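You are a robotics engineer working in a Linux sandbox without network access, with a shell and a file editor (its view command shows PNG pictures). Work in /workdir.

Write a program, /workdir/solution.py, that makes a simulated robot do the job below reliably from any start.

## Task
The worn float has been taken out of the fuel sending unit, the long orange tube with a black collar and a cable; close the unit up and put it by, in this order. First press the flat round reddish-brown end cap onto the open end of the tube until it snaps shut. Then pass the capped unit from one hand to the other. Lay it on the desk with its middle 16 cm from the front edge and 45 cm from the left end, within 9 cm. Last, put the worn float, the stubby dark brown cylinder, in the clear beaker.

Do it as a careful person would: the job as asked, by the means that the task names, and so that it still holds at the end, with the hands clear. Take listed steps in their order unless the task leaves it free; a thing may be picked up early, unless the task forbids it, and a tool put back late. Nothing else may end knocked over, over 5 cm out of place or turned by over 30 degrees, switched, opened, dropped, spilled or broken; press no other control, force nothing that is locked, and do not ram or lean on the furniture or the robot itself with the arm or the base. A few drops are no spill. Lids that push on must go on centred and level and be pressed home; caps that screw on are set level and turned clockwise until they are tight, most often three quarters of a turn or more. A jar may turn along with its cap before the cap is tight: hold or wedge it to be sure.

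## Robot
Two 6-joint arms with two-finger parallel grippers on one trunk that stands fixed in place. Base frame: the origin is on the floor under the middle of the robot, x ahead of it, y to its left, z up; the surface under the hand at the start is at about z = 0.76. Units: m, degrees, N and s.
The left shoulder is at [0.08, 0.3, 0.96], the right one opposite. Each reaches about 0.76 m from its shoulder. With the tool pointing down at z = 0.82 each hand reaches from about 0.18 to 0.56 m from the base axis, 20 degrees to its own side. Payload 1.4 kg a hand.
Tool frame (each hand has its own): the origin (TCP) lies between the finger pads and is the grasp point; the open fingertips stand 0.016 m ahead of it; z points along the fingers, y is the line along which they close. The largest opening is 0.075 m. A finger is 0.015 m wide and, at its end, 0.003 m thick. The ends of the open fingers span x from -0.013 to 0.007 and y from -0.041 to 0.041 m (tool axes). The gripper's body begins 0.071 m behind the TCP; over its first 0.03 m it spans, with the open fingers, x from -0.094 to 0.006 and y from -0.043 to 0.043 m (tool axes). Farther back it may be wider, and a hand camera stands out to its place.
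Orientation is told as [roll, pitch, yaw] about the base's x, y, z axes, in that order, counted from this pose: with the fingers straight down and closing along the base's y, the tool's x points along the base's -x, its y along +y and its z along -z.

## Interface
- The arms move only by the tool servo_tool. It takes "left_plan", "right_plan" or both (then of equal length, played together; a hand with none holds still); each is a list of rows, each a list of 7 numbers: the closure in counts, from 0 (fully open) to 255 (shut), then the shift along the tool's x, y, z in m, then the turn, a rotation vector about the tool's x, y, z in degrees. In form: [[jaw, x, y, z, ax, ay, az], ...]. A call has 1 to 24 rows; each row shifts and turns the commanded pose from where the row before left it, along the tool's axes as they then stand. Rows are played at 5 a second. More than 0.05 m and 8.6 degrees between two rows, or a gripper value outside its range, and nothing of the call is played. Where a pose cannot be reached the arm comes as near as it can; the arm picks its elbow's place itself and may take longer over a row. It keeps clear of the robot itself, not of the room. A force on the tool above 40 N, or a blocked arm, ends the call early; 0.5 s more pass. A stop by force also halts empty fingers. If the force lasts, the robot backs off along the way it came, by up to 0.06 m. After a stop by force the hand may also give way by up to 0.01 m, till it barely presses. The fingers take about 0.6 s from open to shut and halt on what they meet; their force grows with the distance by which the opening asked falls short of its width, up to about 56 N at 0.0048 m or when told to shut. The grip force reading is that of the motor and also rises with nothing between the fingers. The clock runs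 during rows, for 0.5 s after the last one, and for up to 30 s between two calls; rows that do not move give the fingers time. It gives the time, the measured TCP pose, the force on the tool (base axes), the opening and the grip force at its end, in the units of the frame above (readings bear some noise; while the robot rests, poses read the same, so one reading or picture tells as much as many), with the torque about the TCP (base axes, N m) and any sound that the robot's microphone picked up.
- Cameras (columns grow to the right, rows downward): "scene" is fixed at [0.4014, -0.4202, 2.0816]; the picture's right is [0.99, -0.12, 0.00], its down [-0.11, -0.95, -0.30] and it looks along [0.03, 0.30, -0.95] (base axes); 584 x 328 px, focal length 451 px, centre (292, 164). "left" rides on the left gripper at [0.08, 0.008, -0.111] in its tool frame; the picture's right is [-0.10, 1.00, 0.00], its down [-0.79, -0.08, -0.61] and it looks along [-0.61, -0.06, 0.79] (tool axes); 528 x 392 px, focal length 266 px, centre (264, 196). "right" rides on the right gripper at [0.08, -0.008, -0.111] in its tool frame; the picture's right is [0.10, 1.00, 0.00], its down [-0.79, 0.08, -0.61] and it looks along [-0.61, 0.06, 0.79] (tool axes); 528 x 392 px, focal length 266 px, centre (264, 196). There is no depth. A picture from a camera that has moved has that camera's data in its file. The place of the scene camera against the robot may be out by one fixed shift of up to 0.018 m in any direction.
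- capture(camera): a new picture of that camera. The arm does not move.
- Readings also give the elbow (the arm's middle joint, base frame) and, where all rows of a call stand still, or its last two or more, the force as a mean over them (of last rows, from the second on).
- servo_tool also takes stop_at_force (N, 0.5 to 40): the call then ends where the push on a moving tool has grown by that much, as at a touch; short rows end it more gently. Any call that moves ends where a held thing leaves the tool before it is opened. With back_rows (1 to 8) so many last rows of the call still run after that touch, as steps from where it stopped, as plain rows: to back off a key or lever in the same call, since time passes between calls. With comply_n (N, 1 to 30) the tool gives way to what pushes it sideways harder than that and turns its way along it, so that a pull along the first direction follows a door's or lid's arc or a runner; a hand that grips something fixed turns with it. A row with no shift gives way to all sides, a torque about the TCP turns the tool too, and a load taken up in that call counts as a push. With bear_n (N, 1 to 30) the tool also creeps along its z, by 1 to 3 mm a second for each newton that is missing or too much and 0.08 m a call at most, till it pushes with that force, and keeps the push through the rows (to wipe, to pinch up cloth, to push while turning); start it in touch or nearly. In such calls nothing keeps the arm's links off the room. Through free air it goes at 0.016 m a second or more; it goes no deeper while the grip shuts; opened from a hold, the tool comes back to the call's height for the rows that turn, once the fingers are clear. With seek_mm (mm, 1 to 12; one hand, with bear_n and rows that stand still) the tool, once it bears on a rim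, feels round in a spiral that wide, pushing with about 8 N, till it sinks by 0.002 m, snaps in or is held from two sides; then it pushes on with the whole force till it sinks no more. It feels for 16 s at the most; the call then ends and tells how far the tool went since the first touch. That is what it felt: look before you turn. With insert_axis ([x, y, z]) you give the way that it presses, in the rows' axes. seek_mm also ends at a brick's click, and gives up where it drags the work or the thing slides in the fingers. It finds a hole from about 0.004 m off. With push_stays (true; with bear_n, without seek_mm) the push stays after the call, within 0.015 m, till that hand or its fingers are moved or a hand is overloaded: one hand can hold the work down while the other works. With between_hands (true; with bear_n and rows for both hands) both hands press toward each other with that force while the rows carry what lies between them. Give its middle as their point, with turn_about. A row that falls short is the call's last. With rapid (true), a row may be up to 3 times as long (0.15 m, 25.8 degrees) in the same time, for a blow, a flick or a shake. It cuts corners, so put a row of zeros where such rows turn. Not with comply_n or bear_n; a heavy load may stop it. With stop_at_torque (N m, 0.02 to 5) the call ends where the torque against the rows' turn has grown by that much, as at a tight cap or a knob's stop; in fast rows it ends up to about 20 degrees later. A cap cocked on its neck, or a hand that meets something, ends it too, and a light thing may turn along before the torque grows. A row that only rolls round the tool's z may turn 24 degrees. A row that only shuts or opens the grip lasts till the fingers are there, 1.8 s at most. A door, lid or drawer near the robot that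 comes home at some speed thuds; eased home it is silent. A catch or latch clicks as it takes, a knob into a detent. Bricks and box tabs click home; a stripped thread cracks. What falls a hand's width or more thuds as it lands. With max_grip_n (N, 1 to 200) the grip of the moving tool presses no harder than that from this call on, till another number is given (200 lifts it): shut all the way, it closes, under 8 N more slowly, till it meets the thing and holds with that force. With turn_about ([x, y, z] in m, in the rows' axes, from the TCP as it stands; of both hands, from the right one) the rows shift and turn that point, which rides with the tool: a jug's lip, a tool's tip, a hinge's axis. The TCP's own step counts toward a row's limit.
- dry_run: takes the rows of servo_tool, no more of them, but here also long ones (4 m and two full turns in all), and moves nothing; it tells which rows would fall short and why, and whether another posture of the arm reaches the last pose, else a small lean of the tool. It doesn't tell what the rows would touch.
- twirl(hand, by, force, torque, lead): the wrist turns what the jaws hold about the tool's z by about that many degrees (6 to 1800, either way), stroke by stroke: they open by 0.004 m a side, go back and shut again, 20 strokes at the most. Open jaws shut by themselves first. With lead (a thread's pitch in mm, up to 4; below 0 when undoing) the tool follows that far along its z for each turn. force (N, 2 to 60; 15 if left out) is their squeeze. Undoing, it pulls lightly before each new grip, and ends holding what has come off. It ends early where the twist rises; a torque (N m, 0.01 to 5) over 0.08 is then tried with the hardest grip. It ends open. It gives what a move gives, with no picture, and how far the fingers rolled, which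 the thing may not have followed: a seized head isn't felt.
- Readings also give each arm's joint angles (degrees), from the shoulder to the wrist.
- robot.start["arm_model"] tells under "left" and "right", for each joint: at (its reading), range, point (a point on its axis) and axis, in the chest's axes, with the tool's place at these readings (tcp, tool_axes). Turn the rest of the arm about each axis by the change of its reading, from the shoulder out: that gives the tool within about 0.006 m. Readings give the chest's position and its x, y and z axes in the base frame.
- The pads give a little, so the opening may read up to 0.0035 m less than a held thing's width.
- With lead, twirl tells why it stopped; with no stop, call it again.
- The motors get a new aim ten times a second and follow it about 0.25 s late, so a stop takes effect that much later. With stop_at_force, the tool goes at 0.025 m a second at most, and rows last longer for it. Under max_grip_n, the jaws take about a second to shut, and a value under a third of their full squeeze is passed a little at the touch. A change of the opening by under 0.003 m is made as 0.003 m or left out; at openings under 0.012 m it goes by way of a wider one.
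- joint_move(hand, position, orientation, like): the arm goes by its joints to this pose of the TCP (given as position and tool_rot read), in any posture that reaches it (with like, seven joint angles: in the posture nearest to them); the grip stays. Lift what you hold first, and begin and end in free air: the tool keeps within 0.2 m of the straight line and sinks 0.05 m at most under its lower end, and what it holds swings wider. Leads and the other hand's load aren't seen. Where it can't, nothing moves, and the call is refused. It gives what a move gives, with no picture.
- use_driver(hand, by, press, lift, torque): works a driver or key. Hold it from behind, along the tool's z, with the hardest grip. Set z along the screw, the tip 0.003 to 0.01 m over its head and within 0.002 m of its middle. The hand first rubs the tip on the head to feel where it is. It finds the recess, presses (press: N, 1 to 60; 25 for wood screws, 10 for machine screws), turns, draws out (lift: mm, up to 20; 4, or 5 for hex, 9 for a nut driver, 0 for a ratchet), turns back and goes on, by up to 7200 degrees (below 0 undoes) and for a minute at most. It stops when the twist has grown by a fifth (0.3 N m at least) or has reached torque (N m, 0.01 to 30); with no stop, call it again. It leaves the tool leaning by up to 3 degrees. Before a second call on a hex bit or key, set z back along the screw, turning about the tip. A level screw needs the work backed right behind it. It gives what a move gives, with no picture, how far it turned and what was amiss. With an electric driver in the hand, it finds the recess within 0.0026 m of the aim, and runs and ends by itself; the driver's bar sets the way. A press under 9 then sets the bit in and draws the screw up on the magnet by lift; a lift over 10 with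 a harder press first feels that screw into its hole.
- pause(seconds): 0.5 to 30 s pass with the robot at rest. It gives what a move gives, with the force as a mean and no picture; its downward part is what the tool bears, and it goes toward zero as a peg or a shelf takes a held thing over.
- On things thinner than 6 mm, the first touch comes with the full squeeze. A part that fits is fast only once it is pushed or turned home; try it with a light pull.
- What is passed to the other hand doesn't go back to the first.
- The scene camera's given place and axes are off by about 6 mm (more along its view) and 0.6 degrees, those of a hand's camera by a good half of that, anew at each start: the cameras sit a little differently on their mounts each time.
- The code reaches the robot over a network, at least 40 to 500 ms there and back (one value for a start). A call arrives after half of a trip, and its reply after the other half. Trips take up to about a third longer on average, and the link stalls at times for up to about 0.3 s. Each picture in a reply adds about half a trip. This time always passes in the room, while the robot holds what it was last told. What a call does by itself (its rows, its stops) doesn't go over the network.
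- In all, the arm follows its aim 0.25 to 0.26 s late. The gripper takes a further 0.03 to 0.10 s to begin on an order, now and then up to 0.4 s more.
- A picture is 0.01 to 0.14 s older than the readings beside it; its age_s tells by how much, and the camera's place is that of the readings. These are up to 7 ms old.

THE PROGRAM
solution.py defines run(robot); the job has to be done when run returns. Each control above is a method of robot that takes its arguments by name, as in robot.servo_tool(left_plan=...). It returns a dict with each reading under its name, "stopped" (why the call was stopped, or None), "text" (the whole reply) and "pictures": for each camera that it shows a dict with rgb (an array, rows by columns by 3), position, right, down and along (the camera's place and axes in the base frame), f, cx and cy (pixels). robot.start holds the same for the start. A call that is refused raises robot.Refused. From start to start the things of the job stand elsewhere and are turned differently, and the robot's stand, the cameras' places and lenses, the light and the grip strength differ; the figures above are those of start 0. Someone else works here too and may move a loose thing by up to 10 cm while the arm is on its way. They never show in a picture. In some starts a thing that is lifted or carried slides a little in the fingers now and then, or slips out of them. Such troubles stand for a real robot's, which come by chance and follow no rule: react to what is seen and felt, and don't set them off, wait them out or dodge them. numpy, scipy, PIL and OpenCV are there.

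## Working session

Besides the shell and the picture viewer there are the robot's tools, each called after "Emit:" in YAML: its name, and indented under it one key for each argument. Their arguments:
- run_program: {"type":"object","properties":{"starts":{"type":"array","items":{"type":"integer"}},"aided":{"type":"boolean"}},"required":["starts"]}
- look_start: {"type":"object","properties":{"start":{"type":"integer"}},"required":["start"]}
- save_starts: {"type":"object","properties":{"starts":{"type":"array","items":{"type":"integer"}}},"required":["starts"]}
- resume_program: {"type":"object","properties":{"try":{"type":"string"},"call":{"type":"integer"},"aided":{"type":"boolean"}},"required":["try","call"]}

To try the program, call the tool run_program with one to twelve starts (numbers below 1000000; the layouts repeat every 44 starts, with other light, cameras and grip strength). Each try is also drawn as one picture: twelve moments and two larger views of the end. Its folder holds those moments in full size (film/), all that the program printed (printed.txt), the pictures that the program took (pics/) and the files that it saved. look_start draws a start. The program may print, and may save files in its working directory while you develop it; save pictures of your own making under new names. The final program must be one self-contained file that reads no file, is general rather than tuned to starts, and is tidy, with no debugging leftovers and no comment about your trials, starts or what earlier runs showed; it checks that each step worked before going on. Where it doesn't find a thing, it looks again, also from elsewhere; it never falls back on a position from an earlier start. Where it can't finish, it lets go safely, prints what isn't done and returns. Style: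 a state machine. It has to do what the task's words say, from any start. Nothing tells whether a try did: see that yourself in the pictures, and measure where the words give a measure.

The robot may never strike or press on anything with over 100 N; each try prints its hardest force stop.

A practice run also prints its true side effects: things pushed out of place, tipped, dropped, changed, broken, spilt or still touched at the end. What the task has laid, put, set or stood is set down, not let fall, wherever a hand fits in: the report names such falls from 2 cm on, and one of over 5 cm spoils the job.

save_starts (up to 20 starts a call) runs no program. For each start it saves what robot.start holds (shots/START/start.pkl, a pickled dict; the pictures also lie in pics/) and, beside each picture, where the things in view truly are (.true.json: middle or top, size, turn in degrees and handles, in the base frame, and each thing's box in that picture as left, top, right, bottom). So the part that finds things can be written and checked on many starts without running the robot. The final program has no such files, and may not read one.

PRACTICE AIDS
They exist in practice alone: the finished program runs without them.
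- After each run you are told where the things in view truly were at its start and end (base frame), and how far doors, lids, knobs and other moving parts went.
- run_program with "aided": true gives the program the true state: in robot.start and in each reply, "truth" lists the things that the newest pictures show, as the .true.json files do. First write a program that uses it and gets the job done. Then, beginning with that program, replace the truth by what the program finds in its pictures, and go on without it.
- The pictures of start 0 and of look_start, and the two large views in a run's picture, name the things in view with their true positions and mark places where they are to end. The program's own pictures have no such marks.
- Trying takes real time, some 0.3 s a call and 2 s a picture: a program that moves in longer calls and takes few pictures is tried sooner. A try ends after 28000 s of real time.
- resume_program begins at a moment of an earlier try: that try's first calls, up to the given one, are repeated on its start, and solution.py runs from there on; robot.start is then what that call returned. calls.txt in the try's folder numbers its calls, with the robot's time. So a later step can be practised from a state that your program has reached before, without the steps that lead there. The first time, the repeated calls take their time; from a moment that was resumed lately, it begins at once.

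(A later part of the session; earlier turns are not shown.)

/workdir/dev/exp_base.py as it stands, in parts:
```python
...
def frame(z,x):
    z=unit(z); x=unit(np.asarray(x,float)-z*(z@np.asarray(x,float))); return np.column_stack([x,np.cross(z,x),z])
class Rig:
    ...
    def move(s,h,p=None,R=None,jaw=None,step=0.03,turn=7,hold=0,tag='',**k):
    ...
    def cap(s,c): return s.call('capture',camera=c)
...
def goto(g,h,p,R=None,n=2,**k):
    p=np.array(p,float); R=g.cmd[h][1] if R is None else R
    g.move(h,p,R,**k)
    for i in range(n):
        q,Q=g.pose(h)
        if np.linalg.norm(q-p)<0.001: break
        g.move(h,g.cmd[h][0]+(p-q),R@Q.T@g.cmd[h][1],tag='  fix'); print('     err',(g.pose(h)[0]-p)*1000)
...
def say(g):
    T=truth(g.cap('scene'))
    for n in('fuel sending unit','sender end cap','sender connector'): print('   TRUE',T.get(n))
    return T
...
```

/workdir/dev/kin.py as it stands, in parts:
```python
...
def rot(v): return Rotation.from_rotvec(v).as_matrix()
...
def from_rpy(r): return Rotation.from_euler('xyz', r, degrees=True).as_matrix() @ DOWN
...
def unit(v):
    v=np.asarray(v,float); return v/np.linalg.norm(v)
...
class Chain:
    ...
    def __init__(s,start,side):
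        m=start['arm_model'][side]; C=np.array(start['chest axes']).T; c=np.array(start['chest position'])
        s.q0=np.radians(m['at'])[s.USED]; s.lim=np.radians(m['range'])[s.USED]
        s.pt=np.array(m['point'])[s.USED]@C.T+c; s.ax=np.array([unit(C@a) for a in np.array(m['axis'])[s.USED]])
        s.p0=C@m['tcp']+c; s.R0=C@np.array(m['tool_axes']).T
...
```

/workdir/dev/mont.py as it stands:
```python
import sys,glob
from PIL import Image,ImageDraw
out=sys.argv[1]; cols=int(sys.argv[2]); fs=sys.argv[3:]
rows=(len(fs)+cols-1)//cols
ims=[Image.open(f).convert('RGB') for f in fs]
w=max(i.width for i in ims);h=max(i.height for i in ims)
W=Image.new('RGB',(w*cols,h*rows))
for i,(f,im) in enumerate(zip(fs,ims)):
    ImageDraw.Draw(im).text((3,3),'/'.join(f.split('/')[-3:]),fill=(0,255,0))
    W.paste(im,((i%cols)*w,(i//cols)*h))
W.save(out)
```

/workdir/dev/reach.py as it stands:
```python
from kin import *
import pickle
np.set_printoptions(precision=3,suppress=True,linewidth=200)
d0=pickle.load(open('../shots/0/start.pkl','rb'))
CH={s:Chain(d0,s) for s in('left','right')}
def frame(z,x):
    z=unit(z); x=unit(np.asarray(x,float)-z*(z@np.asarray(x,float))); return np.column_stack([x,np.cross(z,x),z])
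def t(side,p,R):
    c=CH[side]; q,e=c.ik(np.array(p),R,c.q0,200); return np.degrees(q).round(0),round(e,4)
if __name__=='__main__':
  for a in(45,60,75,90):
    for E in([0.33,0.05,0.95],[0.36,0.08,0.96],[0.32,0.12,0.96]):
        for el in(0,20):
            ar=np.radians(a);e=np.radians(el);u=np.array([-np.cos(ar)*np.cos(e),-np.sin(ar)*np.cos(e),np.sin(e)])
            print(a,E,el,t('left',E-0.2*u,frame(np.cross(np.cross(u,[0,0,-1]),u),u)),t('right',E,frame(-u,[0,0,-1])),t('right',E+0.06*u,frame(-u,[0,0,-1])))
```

View /workdir/v/m.png

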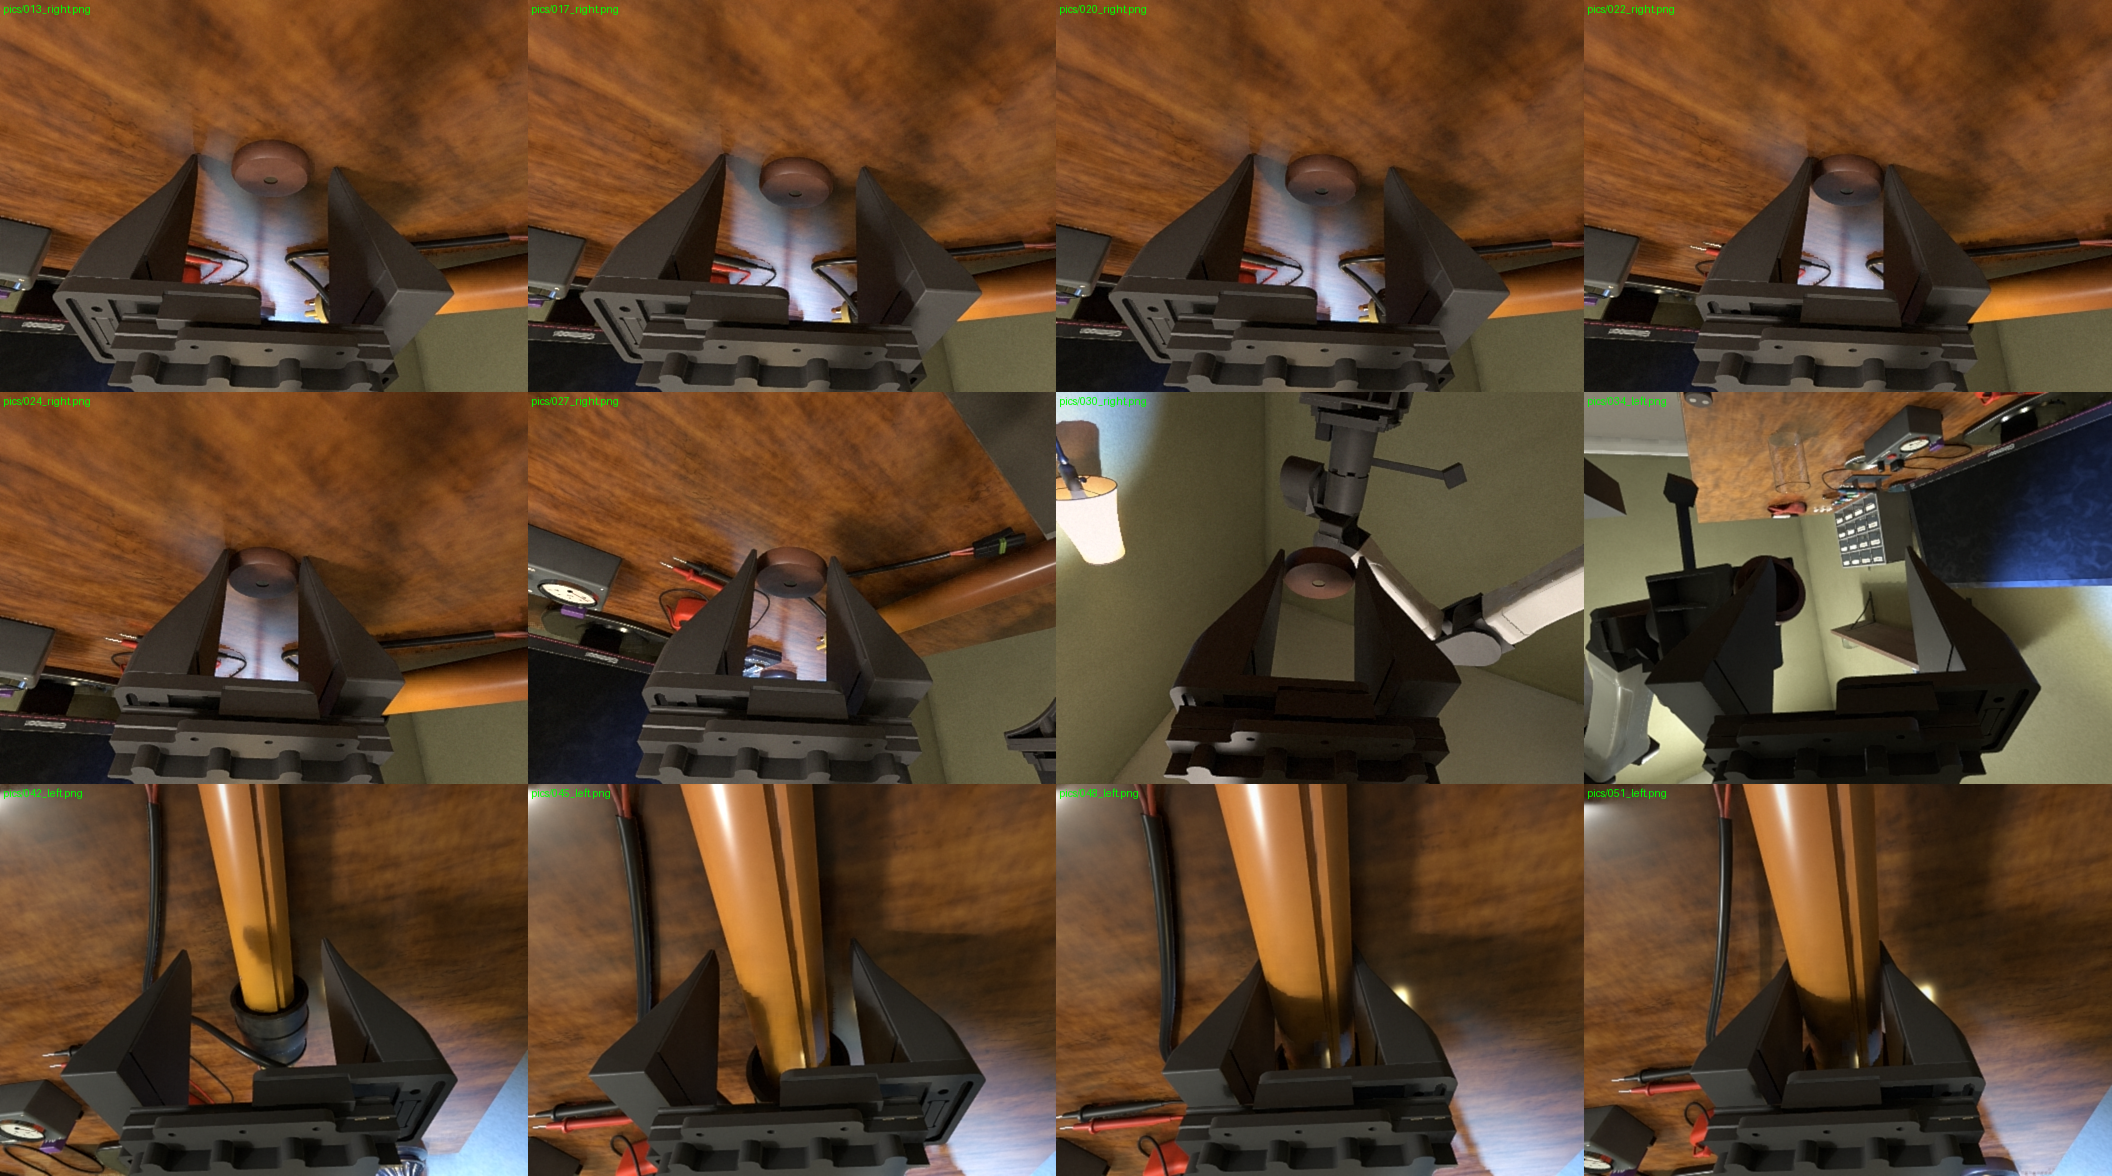

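```bash
cd /workdir; python3 - <<'E'
from PIL import Image
import numpy as np
def z(f,b,g=0.5):
    a=np.array(Image.open(f).convert('RGB').crop(b).resize((500,500),Image.BICUBIC))/255.
    return (a**g*255).astype(np.uint8)
Image.fromarray(np.hstack([z('runs/007_start0/pics/034_left.png',(130,145,240,255),0.45),z('runs/007_start0/pics/030_right.png',(210,130,320,240),0.7),z('runs/005_start0/pics/023_left.png',(195,95,305,205),0.6)])).save('v/z.png')
E
```

```text
(no output)
```

View /workdir/v/z.png

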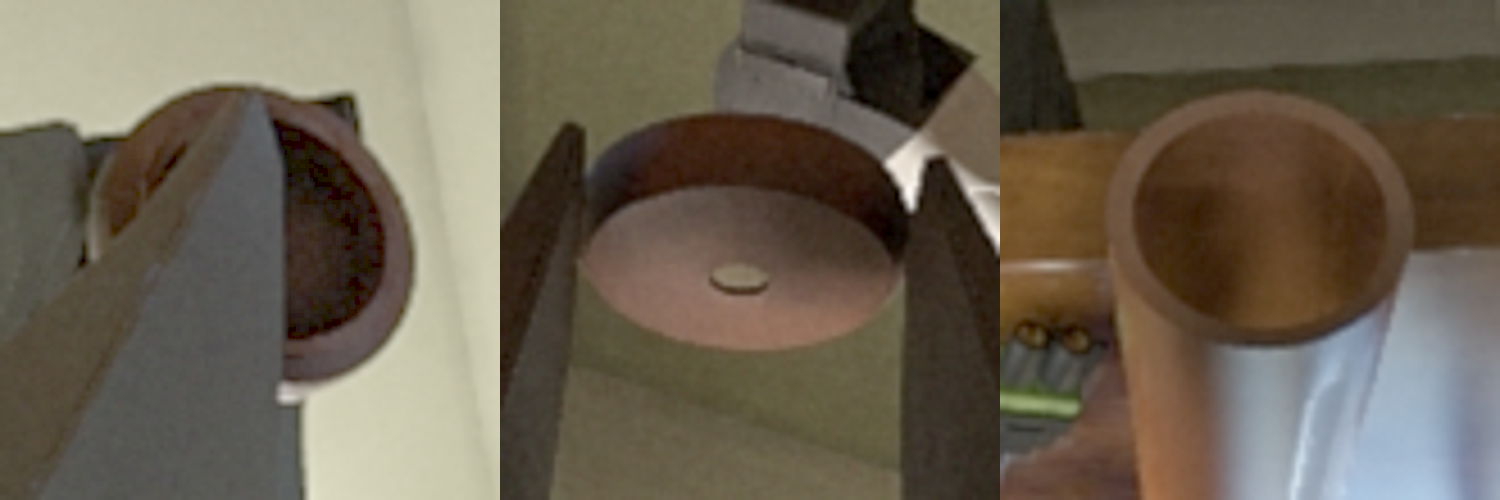

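```bash
cd /workdir; tail -4 runs/007_start0/calls.txt; cd dev; python3 - <<'E'
from reach import *
for a in(65,80,95):
  for E in([0.35,0.08,0.96],[0.35,0.08,1.01],[0.38,0.05,1.01]):
    for el in(10,20,35):
        ar=np.radians(a);e=np.radians(el);u=np.array([-np.cos(ar)*np.cos(e),-np.sin(ar)*np.cos(e),np.sin(e)])
        R=frame(-u,[0,0,-1])@rot([0,-np.radians(21),0])
        print(a,E,el,t('left',E-0.2*u,frame(np.cross(np.cross(u,[0,0,-1]),u),u))[0],t('right',E+0.015*u,R)[0],t('right',E+0.07*u,R)[0])
E
cd ..; cat > dev/e3.py <<'E'
def mate(a,el,E):
    ar=np.radians(a);e=np.radians(el);u=np.array([-np.cos(ar)*np.cos(e),-np.sin(ar)*np.cos(e),np.sin(e)]); E=np.array(E)
    return u,E,E-0.2*u,frame(np.cross(np.cross(u,[0,0,-1]),u),u),frame(-u,[0,0,-1])@rot([0,-np.radians(21),0])
def main(robot):
    g=Rig(robot)
    g.move('left',[0.45,0.22,0.90])
    for a,el,E in((80,20,[0.37,0.08,0.98]),(80,32,[0.38,0.06,1.01])):
        u,E,pl,Rl,Rr=mate(a,el,E)
        g.move('right',E+0.10*u,Rr)
        goto(g,'left',pl,Rl,n=1); say(g); g.cap('left')
        for d in(0.09,0.06,0.04,0.03):
            g.move('right',E+d*u,Rr); g.cap('right')
E
cat dev/kin.py dev/exp_base.py dev/e3.py > solution.py
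```

```text
42 48.8 s capture
43 50.2 s servo_tool
44 50.4 s capture
45 50.7 s capture
65 [0.35, 0.08, 0.96] 10 [-3. 32. 78. 75. 81. 61.] [ 45.  26. 147. -88.  70.   4.] [ 41.  18. 160. -88.  66.   5.]
65 [0.35, 0.08, 0.96] 20 [-5. 38. 80. 72. 73. 58.] [ 45.  15. 145. -71.  70.   0.] [ 41.   2. 155. -67.  66.   0.]
65 [0.35, 0.08, 0.96] 35 [-7. 48. 82. 70. 61. 53.] [ 46.   6. 135. -36.  72.  -5.] [ 43.  -8. 140. -27.  69.  -5.]
65 [0.35, 0.08, 1.01] 10 [-3. 32. 67. 86. 81. 61.] [ 45.  14. 145. -81.  70.   4.] [ 41.   2. 156. -80.  66.   5.]
65 [0.35, 0.08, 1.01] 20 [-5. 36. 72. 83. 73. 58.] [ 45.   5. 141. -57.  70.   0.] [ 41. -10. 149. -50.  66.   0.]
65 [0.35, 0.08, 1.01] 35 [-7. 44. 78. 79. 61. 53.] [ 46.  -0. 128. -23.  72.  -5.] [ 43. -12. 131. -14.  69.  -5.]
65 [0.38, 0.05, 1.01] 10 [ 1. 40. 53. 88. 81. 65.] [ 37.  14. 145. -81.  62.   6.] [ 31.   4. 155. -82.  57.   7.]
65 [0.38, 0.05, 1.01] 20 [-1. 43. 60. 86. 72. 62.] [ 37.   5. 140. -57.  62.   1.] [ 32.  -8. 148. -51.  57.   1.]
65 [0.38, 0.05, 1.01] 35 [-2. 50. 67. 82. 59. 58.] [ 39.   0. 128. -22.  65.  -7.] [ 35. -11. 130. -13.  61.  -8.]
80 [0.35, 0.08, 0.96] 10 [ -8.  17. 100.  66.  80.  72.] [ 37.  30. 141. -88.  48.  10.] [ 30.  24. 150. -88.  41.  13.]
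80 [0.35, 0.08, 0.96] 20 [-10.  23. 104.  61.  71.  68.] [ 38.  19. 139. -69.  48.   1.] [ 31.   9. 146. -67.  41.   1.]
80 [0.35, 0.08, 0.96] 35 [-12.  33. 107.  54.  58.  64.] [ 40.  10. 129. -31.  51. -11.] [ 35.  -1. 132. -22.  46. -14.]
80 [0.35, 0.08, 1.01] 10 [-8. 16. 90. 77. 80. 72.] [ 37.  19. 139. -83.  48.  10.] [ 30.  11. 148. -86.  41.  13.]
80 [0.35, 0.08, 1.01] 20 [-10.  19.  96.  71.  71.  68.] [ 38.   9. 135. -56.  48.   1.] [ 31.  -1. 141. -52.  41.   1.]
80 [0.35, 0.08, 1.01] 35 [-12.  28. 103.  63.  58.  64.] [ 40.   4. 123. -19.  51. -11.] [ 35.  -5. 124.  -9.  46. -14.]
80 [0.38, 0.05, 1.01] 10 [-2. 22. 82. 78. 80. 77.] [ 30.  21. 137. -85.  41.  13.] [ 22.  15. 144. -88.  34.  17.]
80 [0.38, 0.05, 1.01] 20 [-5. 24. 89. 72. 71. 74.] [ 31.  11. 133. -56.  41.   1.] [ 23.   2. 139. -52.  33.   2.]
80 [0.38, 0.05, 1.01] 35 [-6. 32. 97. 63. 57. 70.] [ 33.   5. 121. -16.  45. -15.] [ 27.  -3. 121.  -6.  39. -18.]
95 [0.35, 0.08, 0.96] 10 [-10.   2. 118.  61.  80.  85.] [ 32.  37. 130. -88.  29.  20.] [ 24.  34. 136. -88.  22.  29.]
95 [0.35, 0.08, 0.96] 20 [-14.   7. 124.  52.  70.  81.] [ 33.  25. 130. -67.  28.   2.] [ 26.  18. 134. -65.  21.   3.]
95 [0.35, 0.08, 0.96] 35 [-16.  19. 130.  38.  56.  77.] [ 36.  16. 119. -19.  33. -22.] [ 29.   8. 119.  -6.  28. -28.]
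95 [0.35, 0.08, 1.01] 10 [-10.   0. 108.  73.  80.  85.] [ 32.  27. 129. -88.  29.  20.] [ 24.  24. 134. -88.  22.  29.]
95 [0.35, 0.08, 1.01] 20 [-14.   3. 116.  64.  70.  81.] [ 33.  17. 126. -55.  28.   2.] [ 26.  10. 130. -53.  21.   3.]
95 [0.35, 0.08, 1.01] 35 [-16.  12. 126.  50.  56.  77.] [ 36.  11. 113.  -7.  33. -22.] [ 29.   5. 111.   6.  28. -28.]
95 [0.38, 0.05, 1.01] 10 [ -3.   5. 102.  72.  80.  92.] [ 26.  30. 126. -88.  24.  26.] [ 18.  29. 129. -88.  17.  40.]
95 [0.38, 0.05, 1.01] 20 [ -7.   7. 111.  62.  70.  88.] [ 27.  19. 124. -55.  22.   2.] [ 19.  13. 126. -53.  14.   4.]
95 [0.38, 0.05, 1.01] 35 [ -9.  15. 121.  46.  55.  86.] [ 29.  13. 108.  -0.  28. -28.] [ 23.   9. 104.  16.  23. -37.]
```

Emit:
resume_program:
  try: "runs/007_start0"
  call: 43
  aided: true

```text
start 0: the program ran to its end; ended at 72 s after 27 calls; force stops 0; side effects: sender is still touched; sender/cap is still touched; picture: runs/008_start0/film.png
truly, at the start (base frame, m): fuel sending unit middle [0.51, 0.187, 0.794], turned -166.0 degrees; desk front top [0.438, -0.315, 0.76], turned -97.0 degrees; old sender float middle [0.344, -0.159, 0.775], turned 79.0 degrees; lab beaker middle [0.477, -0.319, 0.807], turned -64.0 degrees; sender connector middle [0.409, 0.159, 0.767], turned 60.0 degrees; connector latch middle [0.391, 0.151, 0.767], turned to -0.0 degrees (shut 0.0, open 14.0); sender end cap middle [0.467, -0.067, 0.765], turned -97.0 degrees; sender cable middle [0.561, 0.098, 0.782]; fuse holder cap middle [0.682, -0.315, 0.821], turned -97.0 degrees; tester switch middle [0.686, -0.275, 0.814], turned to -10.0 degrees (shut -10.0, open 10.0); fuel gauge tester middle [0.716, -0.267, 0.795], turned -97.0 degrees;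 fuse dish middle [0.689, -0.41, 0.77], turned -97.0 degrees; smoked five amp fuse middle [0.686, -0.432, 0.767], turned -97.0 degrees; test probe middle [0.631, -0.074, 0.768], turned 101.0 degrees; test probe middle [0.656, -0.085, 0.768], turned 97.0 degrees; tester battery middle [0.764, -0.227, 0.796], turned -97.0 degrees
truly, at the end (base frame, m): fuel sending unit middle [0.407, 0.223, 0.913], turned 82.0 degrees; desk front top [0.438, -0.315, 0.76], turned -97.0 degrees; old sender float middle [0.344, -0.159, 0.775], turned 79.0 degrees; lab beaker middle [0.477, -0.319, 0.807], turned -64.0 degrees; sender end cap middle [0.368, 0.053, 1.035], turned -25.0 degrees; sender cable middle [0.496, 0.261, 0.825]; sender connector middle [0.447, 0.101, 0.774], turned 156.0 degrees; test probe middle [0.631, -0.074, 0.768], turned 101.0 degrees; test probe middle [0.656, -0.085, 0.768], turned 97.0 degrees
truly, parts that move: connector latch turns from 0 (shut) to 14 (open) degrees: -0 at the start, -0 to -0 on the way, -0 at the end; tester switch turns from -10 (shut) to 10 (open) degrees: -10 at the start, -10 to -10 on the way, -10 at the end; multimeter dial turns from 0 (shut) to 135 (open) degrees: 0 at the start, 0 to 0 on the way, 0 at the end
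1.5 right p=[0.3548 0.0409 0.9879] dp=[-8.7 -2.1 -5.8] dR=[-0.6  1.4  0.3] F=[-5.1, -4.6, 1.8] T=[-0.07, 0.11, 0.07] w=0.0403 g=51.0 q=[33.4, 12.5, 0.0, 139.1, -61.9, 43.2, 1.5] dq=[-0.4  0.8 -1.7 -0.2 -0.1 -0.4] []
 t=62.7 right p=[0.358  0.049  0.9842] dp=[-7.1 -3.2 -6.1] dR=[-0.6  1.4  0.2] F=[-4.7, -4.4, 2.5] T=[0.02, 0.05, 0.03] w=0.0403 g=50.7 q=[34.4, 14.5, 0.0, 137.6, -62.3, 44.1, 1.5] dq=[-0.1  0.7 -1.7 -0.2  0.1 -0.4] []
 t=64.5 right p=[ 0.3616 -0.0228  1.0527] dp=[ -3.7   0.7 -10.3] dR=[-0.3  1.4 -0. ] F=[-1.2, 1.2, -3.0] T=[0.02, -0.06, -0.08] w=0.0403 g=50.6 q=[24.4, -6.3, 0.0, 125.7, -9.4, 35.9, -15.1] dq=[-0.3 -0.3 -1.6  1.1 -0.2 -0.7] []
 t=65.6 left p=[0.4044 0.2317 0.903 ] dp=[-5.1  4.7 -1. ] dR=[ 1.5  0.8 -0.1] F=[-8.0, -1.2, -2.5] T=[-0.06, 0.12, -0.04] w=0.0432 g=55.5 q=[-8.1, 30.0, 0.0, 95.3, 66.1, 61.3, 69.2] dq=[ 0.3  0.5 -0.5 -0.7 -1.6  0.1] []
  fix t=66.6 left p=[0.4099 0.2271 0.9028] dp=[-4.6  4.7 -2.2] dR=[ 1.7  0.3 -0.4] F=[-7.6, -1.9, -2.2] T=[0.01, 0.14, -0.01] w=0.0432 g=56.3 q=[-7.7, 30.5, 0.0, 95.1, 64.9, 59.9, 69.2] dq=[ 0.2  0.6 -0.7 -0.2 -1.8  0.3] []
     err [ 0.4476  0.0671 -1.2161]
   TRUE {'name': 'fuel sending unit', 'centre': [0.407, 0.223, 0.913], 'size': [0.077, 0.069, 0.383], 'yaw': 82.0, 'tilt': 62, 'foot_top_z': [0.787, 1.039]}
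   TRUE {'name': 'sender end cap', 'centre': [0.359, 0.0, 1.067], 'size': [0.045, 0.045, 0.01], 'yaw': -25.0, 'tilt': 57, 'foot_top_z': [1.039, 1.095]}
   TRUE {'name': 'sender connector', 'centre': [0.447, 0.101, 0.774], 'size': [0.022, 0.015, 0.07], 'yaw': 156.0, 'tilt': 73, 'foot_top_z': [0.756, 0.791]}
 t=68.1 right p=[ 0.362  -0.0189  1.0533] dp=[-4.7 -3.7 -4.4] dR=[-0.   0.8  0.2] F=[-2.7, -1.5, -1.5] T=[-0.03, 0.04, 0.02] w=0.0403 g=50.5 q=[25.0, -5.9, 0.0, 125.7, -10.5, 36.2, -15.0] dq=[ 0.4  0.7 -1.4  0.   0.7 -0.1] []
 t=69.3 right p=[0.3656 0.0074 1.0355] dp=[-5.6 -2.5 -6.3] dR=[-0.4  1.1  0.4] F=[-2.8, -1.8, -1.0] T=[-0.05, 0.08, 0.08] w=0.0403 g=50.2 q=[28.9, -1.1, 0.0, 125.5, -16.3, 39.8, -13.1] dq=[ 0.1  0.4 -1.3 -0.2  0.5 -0.1] []
 t=70.4 right p=[0.3686 0.0228 1.025 ] dp=[-5.5 -3.8 -6.2] dR=[-0.4  1.1  0.4] F=[-5.1, -3.4, -0.2] T=[-0.05, 0.08, 0.05] w=0.0403 g=50.5 q=[31.0, 2.0, 0.0, 125.1, -19.6, 41.8, -12.2] dq=[ 0.2  0.5 -1.4 -0.2  0.7 -0. ] []
 t=71.6 right p=[0.3697 0.0317 1.0207] dp=[-5.9 -3.2 -5.2] dR=[-0.3  0.9  0.4] F=[-4.4, -2.2, -0.3] T=[-0.05, 0.07, 0.05] w=0.0403 g=49.9 q=[32.2, 3.6, 0.0, 124.8, -21.4, 42.9, -11.7] dq=[ 0.1  0.6 -1.4 -0.1  0.6 -0.1] []
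```

```bash
cd /workdir; R=$(ls -d runs/* | tail -1); cd $R; grep -v TRUE printed.txt| cut -c1-300 ;  python3 /workdir/dev/mont.py /workdir/v/m.png 4 $(ls pics/*.png | tail -12)
```

```text
 t=51.7 left p=[0.4451 0.2195 0.8913] dp=[-4.9 -0.5 -8.7] dR=[0.3 1.7 0.2] F=[3.3, -1.6, -3.7] T=[0.05, 0.13, 0.04] w=0.0432 g=55.9 q=[12.0, 43.8, 0.0, 65.1, 75.0, 90.7, 1.1] dq=[-0.2 -0.9 -0.9  0.   0.  -0.4] []
 t=53.0 right p=[ 0.3507 -0.0157  1.0076] dp=[-3.  -3.2 -6.6] dR=[-0.4  0.9 -0.6] F=[-4.8, -3.2, 0.6] T=[0.0, 0.0, -0.03] w=0.0406 g=53.2 q=[24.8, 2.4, 0.0, 145.2, -58.3, 35.4, 1.4] dq=[ 0.1  0.3 -1.4  0.2 -0.5  0. ] []
 t=56.5 left p=[0.4012 0.267  0.9079] dp=[-1.4  1.9 -3.7] dR=[ 0.9  0.9 -0.9] F=[4.9, 0.1, -4.6] T=[-0.09, 0.07, -0.01] w=0.0432 g=55.3 q=[-9.7, 26.1, 0.0, 94.7, 67.2, 72.3, 68.5] dq=[-0.1 -0.9  0.6 -0.7 -1.1  0.6] []
  fix t=57.5 left p=[0.4022 0.2655 0.9113] dp=[-1.9  2.3 -4. ] dR=[ 0.9  1.  -0.5] F=[4.6, 1.7, -2.1] T=[-0.07, 0.06, 0.0] w=0.0432 g=55.9 q=[-9.9, 25.1, 0.0, 95.6, 66.4, 71.2, 69.4] dq=[-0.  -0.7  0.4 -0.6 -1.1  0.4] []
     err [-0.4352  0.4167 -0.296 ]
 t=58.9 right p=[ 0.3506 -0.0048  1.0036] dp=[-4.7 -1.5 -7.2] dR=[-0.6  1.2  0.1] F=[-3.7, -2.3, 0.2] T=[-0.05, 0.05, 0.05] w=0.0403 g=50.6 q=[26.5, 4.2, 0.0, 144.1, -58.7, 36.5, 1.4] dq=[-0.1  0.1 -1.1 -0.2  0.  -0.1] []
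 t=60.4 right p=[0.3537 0.0222 0.9944] dp=[-6.5 -2.3 -6.1] dR=[-0.5  1.3  0.1] F=[-1.7, -2.7, 2.6] T=[-0.06, 0.12, 0.06] w=0.0403 g=50.7 q=[30.7, 9.2, 0.0, 141.2, -60.8, 40.5, 1.4] dq=[-0.2  0.5 -1.5 -0.2 -0.1 -0.3] []
 t=61.5 right p=[0.3548 0.0409 0.9879] dp=[-8.7 -2.1 -5.8] dR=[-0.6  1.4  0.3] F=[-5.1, -4.6, 1.8] T=[-0.07, 0.11, 0.07] w=0.0403 g=51.0 q=[33.4, 12.5, 0.0, 139.1, -61.9, 43.2, 1.5] dq=[-0.4  0.8 -1.7 -0.2 -0.1 -0.4] []
 t=62.7 right p=[0.358  0.049  0.9842] dp=[-7.1 -3.2 -6.1] dR=[-0.6  1.4  0.2] F=[-4.7, -4.4, 2.5] T=[0.02, 0.05, 0.03] w=0.0403 g=50.7 q=[34.4, 14.5, 0.0, 137.6, -62.3, 44.1, 1.5] dq=[-0.1  0.7 -1.7 -0.2  0.1 -0.4] []
 t=64.5 right p=[ 0.3616 -0.0228  1.0527] dp=[ -3.7   0.7 -10.3] dR=[-0.3  1.4 -0. ] F=[-1.2, 1.2, -3.0] T=[0.02, -0.06, -0.08] w=0.0403 g=50.6 q=[24.4, -6.3, 0.0, 125.7, -9.4, 35.9, -15.1] dq=[-0.3 -0.3 -1.6  1.1 -0.2 -0.7] []
 t=65.6 left p=[0.4044 0.2317 0.903 ] dp=[-5.1  4.7 -1. ] dR=[ 1.5  0.8 -0.1] F=[-8.0, -1.2, -2.5] T=[-0.06, 0.12, -0.04] w=0.0432 g=55.5 q=[-8.1, 30.0, 0.0, 95.3, 66.1, 61.3, 69.2] dq=[ 0.3  0.5 -0.5 -0.7 -1.6  0.1] []
  fix t=66.6 left p=[0.4099 0.2271 0.9028] dp=[-4.6  4.7 -2.2] dR=[ 1.7  0.3 -0.4] F=[-7.6, -1.9, -2.2] T=[0.01, 0.14, -0.01] w=0.0432 g=56.3 q=[-7.7, 30.5, 0.0, 95.1, 64.9, 59.9, 69.2] dq=[ 0.2  0.6 -0.7 -0.2 -1.8  0.3] []
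     err [ 0.4476  0.0671 -1.2161]
 t=68.1 right p=[ 0.362  -0.0189  1.0533] dp=[-4.7 -3.7 -4.4] dR=[-0.   0.8  0.2] F=[-2.7, -1.5, -1.5] T=[-0.03, 0.04, 0.02] w=0.0403 g=50.5 q=[25.0, -5.9, 0.0, 125.7, -10.5, 36.2, -15.0] dq=[ 0.4  0.7 -1.4  0.   0.7 -0.1] []
 t=69.3 right p=[0.3656 0.0074 1.0355] dp=[-5.6 -2.5 -6.3] dR=[-0.4  1.1  0.4] F=[-2.8, -1.8, -1.0] T=[-0.05, 0.08, 0.08] w=0.0403 g=50.2 q=[28.9, -1.1, 0.0, 125.5, -16.3, 39.8, -13.1] dq=[ 0.1  0.4 -1.3 -0.2  0.5 -0.1] []
 t=70.4 right p=[0.3686 0.0228 1.025 ] dp=[-5.5 -3.8 -6.2] dR=[-0.4  1.1  0.4] F=[-5.1, -3.4, -0.2] T=[-0.05, 0.08, 0.05] w=0.0403 g=50.5 q=[31.0, 2.0, 0.0, 125.1, -19.6, 41.8, -12.2] dq=[ 0.2  0.5 -1.4 -0.2  0.7 -0. ] []
 t=71.6 right p=[0.3697 0.0317 1.0207] dp=[-5.9 -3.2 -5.2] dR=[-0.3  0.9  0.4] F=[-4.4, -2.2, -0.3] T=[-0.05, 0.07, 0.05] w=0.0403 g=49.9 q=[32.2, 3.6, 0.0, 124.8, -21.4, 42.9, -11.7] dq=[ 0.1  0.6 -1.4 -0.1  0.6 -0.1] []
```

View /workdir/v/m.png

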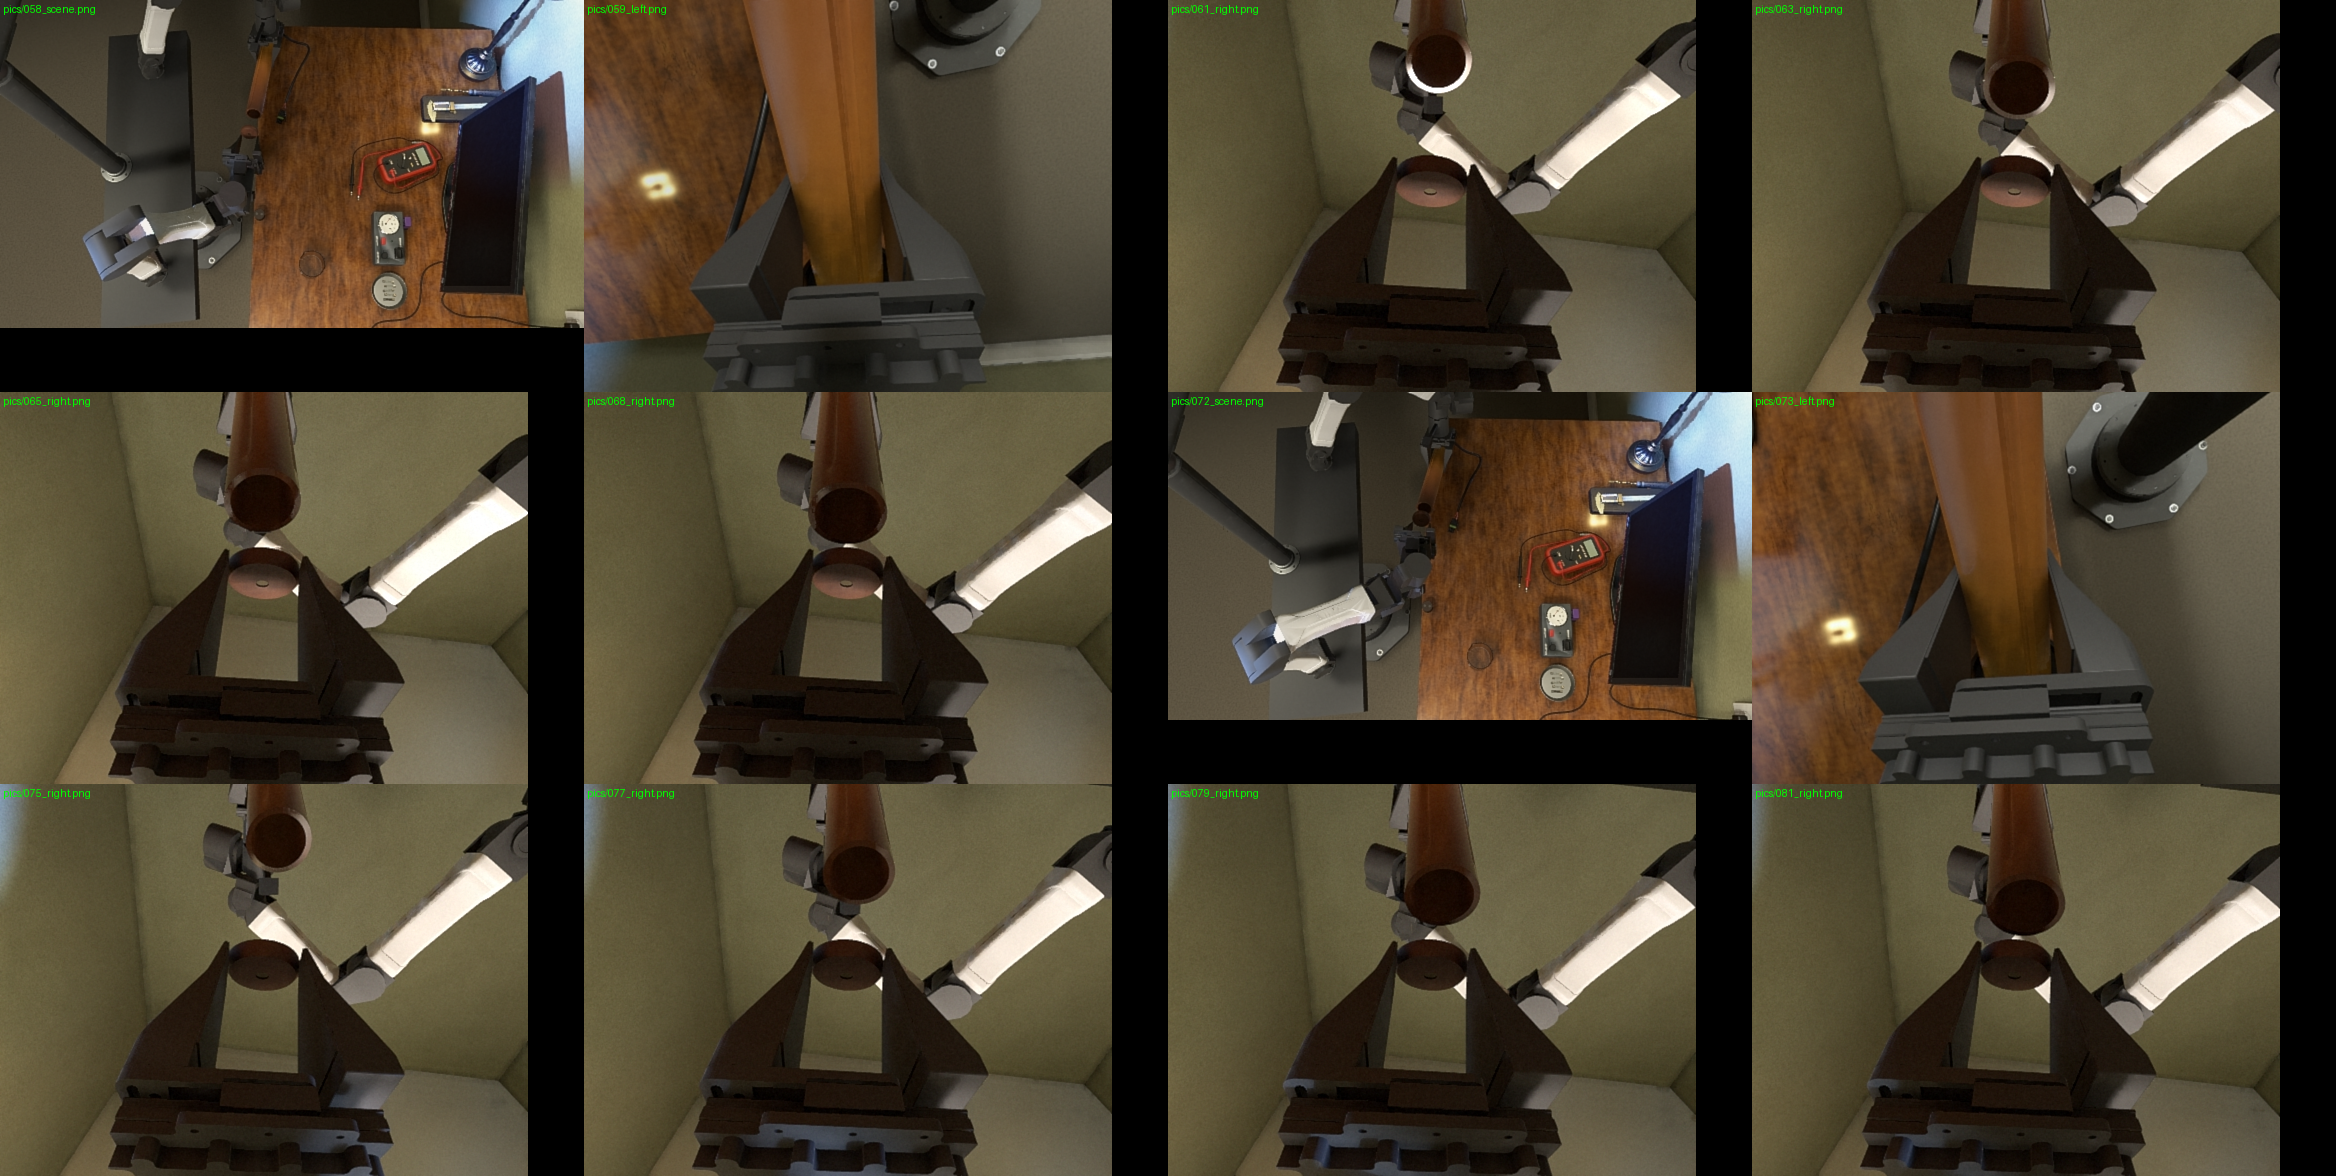

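```bash
cd /workdir; cat > dev/vis.py <<'E'
import cv2
from scipy import ndimage


def norm_rows(v):
    return v / (np.linalg.norm(v, axis=-1, keepdims=True) + 1e-12)


def sample(image, px):
    """Bilinear samples of an image at pixels of any array shape."""
    flat = px.reshape(-1, 2).astype(np.float32) - 0.5
    count = len(flat)
    flat = np.concatenate([flat, np.zeros((-count % 1024, 2), np.float32)]).reshape(-1, 1024, 2)
    out = cv2.remap(image, flat, None, cv2.INTER_LINEAR, borderMode=cv2.BORDER_REPLICATE)
    return out.reshape((-1,) + image.shape[2:])[:count].reshape(px.shape[:-1] + image.shape[2:])


class View:
    """A picture with its camera."""

    def __init__(self, picture):
        self.rgb = np.asarray(picture["rgb"], np.float32)
        self.origin = np.array(picture["position"], float)
        self.axes = np.column_stack([picture["right"], picture["down"], picture["along"]])
        self.f = float(picture["f"])
        self.centre = np.array([picture["cx"], picture["cy"]], float)
        self.free = np.zeros(self.rgb.shape[:2], np.float32)
        self.free[3:-3, 3:-3] = 1
        red, green, blue = np.log(cv2.GaussianBlur(self.rgb, (0, 0), 0.7) + 8).transpose(2, 0, 1)
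        self.tone = np.dstack([(red + green + blue) / 3, 2 * (red - green), 1.5 * (green - blue)])
        self.tensors = {}

    def project(self, points):
        local = (points - self.origin) @ self.axes
        return self.centre + self.f * local[..., :2] / np.maximum(local[..., 2:], 1e-3)

    def rays(self, px):
        px = np.asarray(px, float)
        return norm_rows(np.concatenate([(px - self.centre) / self.f, np.ones_like(px[..., :1])], -1) @ self.axes.T)

    def on_level(self, px, z):
        rays = self.rays(px)
        return self.origin + rays * (z - self.origin[2]) / np.minimum(rays[..., 2:], -1e-3)

    def curve(self, points, tangents):
        px = self.project(points)
        along = norm_rows(self.project(points + 1e-4 * tangents) - px)
        return px, np.stack([along[..., 1], -along[..., 0]], -1)

    def edge_strength(self, px, normals, blur):
        if blur not in self.tensors:
            smooth = cv2.GaussianBlur(self.tone, (0, 0), blur)
            gx, gy = (cv2.Sobel(smooth, -1, *d, scale=np.hypot(blur, 1) / 8) for d in ((1, 0), (0, 1)))
            self.tensors[blur] = np.dstack([(gx * gx).sum(2), (gx * gy).sum(2), (gy * gy).sum(2), self.free])
        xx, xy, yy, free = np.moveaxis(sample(self.tensors[blur], px), -1, 0)
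        nx, ny = normals[..., 0], normals[..., 1]
        across = np.maximum(xx * nx * nx + 2 * xy * nx * ny + yy * ny * ny, 0)
        edge = np.maximum(np.sqrt(across) - np.sqrt(np.maximum(xx + yy - across, 0)), 0)
        return edge / (edge + 0.08), free


class Cylinder:
    """Outline of a cylinder, placed by the middle of its visible end face and its axis into the body."""

    def __init__(self, radius, length, rings=(), far_end=True, side_points=6):
        self.radius, self.length, self.rings = radius, length, rings
        self.far_end, self.side_points = far_end, side_points

    def outline(self, eye, face, axis):
        face, axis = face[..., None, :], axis[..., None, :]
        offset = eye - face
        offset = offset - axis * (offset * axis).sum(-1, keepdims=True)
        distance = np.linalg.norm(offset, axis=-1, keepdims=True) + 1e-9
        e1 = offset / distance
        e2 = np.cross(axis, e1)
        limb = np.arccos(np.minimum(self.radius / distance, 0.999))
        parts = []

        def arc(middle, radius, angle):
            parts.append((middle + radius * (np.cos(angle) * e1 + np.sin(angle) * e2),
                          np.cos(angle) * e2 - np.sin(angle) * e1))

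        arc(face, self.radius, np.linspace(0, 2 * np.pi, 48, endpoint=False)[:, None])
        steps = (np.arange(self.side_points)[:, None] + 0.5) / self.side_points * self.length
        for sign in (1, -1):
            line = face + self.radius * (np.cos(limb) * e1 + sign * np.sin(limb) * e2) + steps * axis
            parts.append((line, np.broadcast_to(-sign * axis, line.shape)))
        if self.far_end:
            arc(face + self.length * axis, self.radius, limb * np.linspace(-0.95, 0.95, 22)[:, None])
        for radius, count in self.rings:
            arc(face, radius, np.linspace(0, 2 * np.pi, count, endpoint=False)[:, None])
        return tuple(np.concatenate(part, -2) for part in zip(*parts))


def outline_score(view, curves, blur):
    edge, free = view.edge_strength(*view.curve(*curves), blur)
    return (edge * free + 0.2 * (1 - free)).mean(-1)


def search(score, spread, rounds=(4, 3, 3, 2, 2, 1.4, 1.4, 1, 1, 0.7, 0.7), count=400):
    """Cross-entropy search for the parameters (about zero) that maximise score(parameters, blur)."""
    rng = np.random.default_rng(0)
    spread = np.asarray(spread, float)
    trials = rng.normal(size=(6 * count, len(spread))) * spread
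    trials[0] = 0
    for blur in rounds:
        values = score(trials, blur) - 0.002 * ((trials / spread) ** 2).sum(1)
        best = trials[np.argsort(-values)[:count // 12]]
        steps = rng.multivariate_normal(0 * spread, np.cov(best.T) + np.diag((0.01 * spread) ** 2), count)
        trials = np.vstack([best, best[(len(best) * rng.random(count) ** 2).astype(int)] + 0.6 * steps])
    return best[0]


def refine(view, curves_of, guess, spread):
    """Pull a model onto the nearest edges. Gives its parameters and the share of its outline that lies on one."""
    params, spread = np.array(guess, float), np.asarray(spread, float)
    offsets = np.arange(-4, 4.01, 0.25)
    nudges = np.diag(spread * 1e-3)
    for reach in (2.0, 1.5, 1.2, 1.0):
        px, normals = view.curve(*curves_of(params))
        sideways = normals[:, None, None, ::-1] * [1, -1] * np.array([-1.0, 0, 1])[:, None]
        profile = sample(view.rgb, px[:, None, None] + offsets[:, None, None] * normals[:, None, None] + sideways)
        slope = ndimage.gaussian_filter1d(profile.mean(2), 2.6, axis=1, order=1, mode="nearest") * 4
        slope = np.linalg.norm(slope - 0.5 * slope.mean(-1, keepdims=True), axis=-1)
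        left, mid, right = slope[:, :-2], slope[:, 1:-1], slope[:, 2:]
        merit = mid * (mid >= left) * (mid > right) * np.exp(-0.5 * (offsets[1:-1] / reach) ** 2)
        pick = (np.arange(len(px)), merit.argmax(1))
        gap = offsets[1:-1][pick[1]] + 0.125 * np.clip(
            (right - left)[pick] / np.maximum((2 * mid - left - right)[pick], 1e-6), -1, 1)
        free = sample(view.free, px) > 0.99
        trust = free * (merit[pick] > 0) * mid[pick] ** 2 / (mid[pick] ** 2 + 3.0 ** 2)
        jacobian = ((view.project(curves_of(params + nudges)[0]) - px) * normals).sum(-1).T * 1e3
        step = np.zeros(len(params))
        for _ in range(5):
            miss = gap - jacobian @ step
            weight = trust / (1 + (miss / (0.6 * reach)) ** 2) ** 2
            step = np.linalg.solve(jacobian.T * weight @ jacobian + 0.5 * np.eye(len(params)),
                                   jacobian.T @ (weight * gap) - 0.5 * params / spread)
        params += step * spread
    return params, float(((np.abs(miss) < 0.8) & (trust > 0.25)).sum() / max(free.sum(), 0.3 * len(free)))


def fit_cylinder(view, shape, face, axis, shift, lean):
    """Find a cylinder within about `shift` (m) and `lean` (degrees) of a guess: face, axis, support."""
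    e1 = unit(np.cross(axis, np.eye(3)[np.argmin(np.abs(axis))]))
    across = np.array([e1, np.cross(axis, e1)])
    spread = np.r_[np.ones(3) * shift, np.radians([lean, lean])]

    def placed(params):
        return face + params[..., :3], norm_rows(axis + params[..., 3:] @ across)

    def curves_of(params):
        return shape.outline(view.origin, *placed(params))

    params = search(lambda trials, blur: outline_score(view, curves_of(trials), blur), spread)
    params, support = refine(view, curves_of, params, spread)
    return (*placed(params), support)
E
cat > dev/t_mate.py <<'E'
exec(open('kin.py').read()); exec(open('vis.py').read())
import pickle,time
np.set_printoptions(precision=1,suppress=True,linewidth=200)
L=pickle.load(open('../runs/008_start0/log.pkl','rb'))
CAP=Cylinder(0.0225,0.010,side_points=3); TUBE=Cylinder(0.0225,0.14,rings=[(0.0187,36)],far_end=False,side_points=30)
last={};tiles=[]
def draw(v,curves,box=(180,0,350,220),k=3):
    im=cv2.resize(((v.rgb[box[1]:box[3],box[0]:box[2],::-1]/255)**0.6*255).astype(np.uint8),None,fx=k,fy=k,interpolation=cv2.INTER_CUBIC)
    for P in curves:
        for p in (v.project(P)-box[:2])*k: cv2.circle(im,(int(p[0]),int(p[1])),1,(0,255,0),-1)
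    return im
ds=iter([.08,.05,.03,.02]*2)
for n,k,o in L:
    last.update(o)
    if n=='capture' and k['camera']=='right':
        v=View(o['pictures']['right']); p=np.array(last['right_position']);R=from_rpy(last['right_tool_rot'])
        a=R@[np.sin(.36),0,np.cos(.36)]; t=time.time()
        c,ca,s=fit_cylinder(v,CAP,p+R@[-0.006,0,0.008],a,0.004,4)
        e,ea,s2=fit_cylinder(v,TUBE,c+a*(0.01+next(ds)),a,0.012,5)
        f=lambda x:np.degrees([np.arctan2((R.T@x)[0],(R.T@x)[2]),np.arcsin((R.T@x)[1])])
        T={x['name']:x for x in o['truth']}; d=np.array(T['fuel sending unit']['centre'])-T['sender end cap']['centre']
        print('cap',R.T@(c-p)*1e3,f(ca),round(s,2),'tube',R.T@(e-p)*1e3,f(ea),round(s2,2),'world',e*1e3,np.degrees([np.arctan2(ea[1],ea[0]),np.arcsin(ea[2])]),'d',d*1e3,(e+ea*.1915-c-ca*.005)*1e3,round(time.time()-t,1))
        tiles.append(draw(v,[CAP.outline(v.origin,c,ca)[0],TUBE.outline(v.origin,e,ea)[0]]))
cv2.imwrite('../v/m.png',np.hstack([tiles[i] for i in(0,3,7)]))
E
cd dev; python3 t_mate.py
```

```text
cap [-12.5  -1.4  12.5] [26.4 -0. ] 0.62 tube [39.8  0.5 94.6] [11.1  0.5] 0.65 world [365.6  88.8 964.2] [ 80.9 -10.9] d [  52.  245. -103.] [ 40.4 262.8 -85.8] 0.4
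cap [-12.2  -1.5  12.4] [26.4 -0.8] 0.57 tube [21.1  0.  95.6] [18.3 -0.2] 0.6 world [369.7 116.5 973.7] [ 80.2 -18. ] d [ 48. 218. -94.] [ 42.3 257.5 -90. ] 0.3
cap [-13.4   0.3  14.3] [26.5  3.2] 0.53 tube [19.3 -3.3 49.7] [21.  -3.1] 0.6 world [366.   89.5 968.7] [ 77.5 -20.8] d [ 47. 199. -88.] [ 47.1 204.8 -98.6] 0.3
cap [-13.3   1.1  14.6] [26.5  2.9] 0.53 tube [19.6 -2.3 34.7] [17.4 -2.3] 0.89 world [365.7  82.9 964.7] [ 78.2 -17.3] d [ 45. 190. -84.] [ 43.1 194.  -87.5] 0.3
cap [-12.5  -1.4  13.5] [27.  -0.6] 0.61 tube [ 40.2   4.5 110.6] [10.4  1.9] 0.65 world [373.9  81.3 992.5] [ 82.6 -21.6] d [  47.  220. -155.] [  30.   257.8 -137.7] 0.3
cap [-6.5 -2.5 12.2] [14.6 -4.4] 0.46 tube [30.   3.5 64. ] [15.6 -1.6] 0.76 world [370.8  64.1 993.3] [ 79.1 -27.2] d [  43.  194. -137.] [  31.5  206.9 -131.4] 0.3
cap [-5.8 -1.9 11.6] [16.1 -2.6] 0.37 tube [23.2  3.6 43.7] [17.1 -3. ] 0.85 world [370.9  61.1 993.6] [ 77.6 -28.6] d [  41.  179. -126.] [  33.5  186.1 -124.1] 0.3
cap [-7.8 -0.4 14.5] [14.6  1.4] 0.54 tube [20.6  3.1 34.2] [17.2 -2.9] 0.86 world [371.2  61.3 993.8] [ 77.5 -28.7] d [  39.  170. -122.] [  34.   173.7 -121.4] 0.3
```

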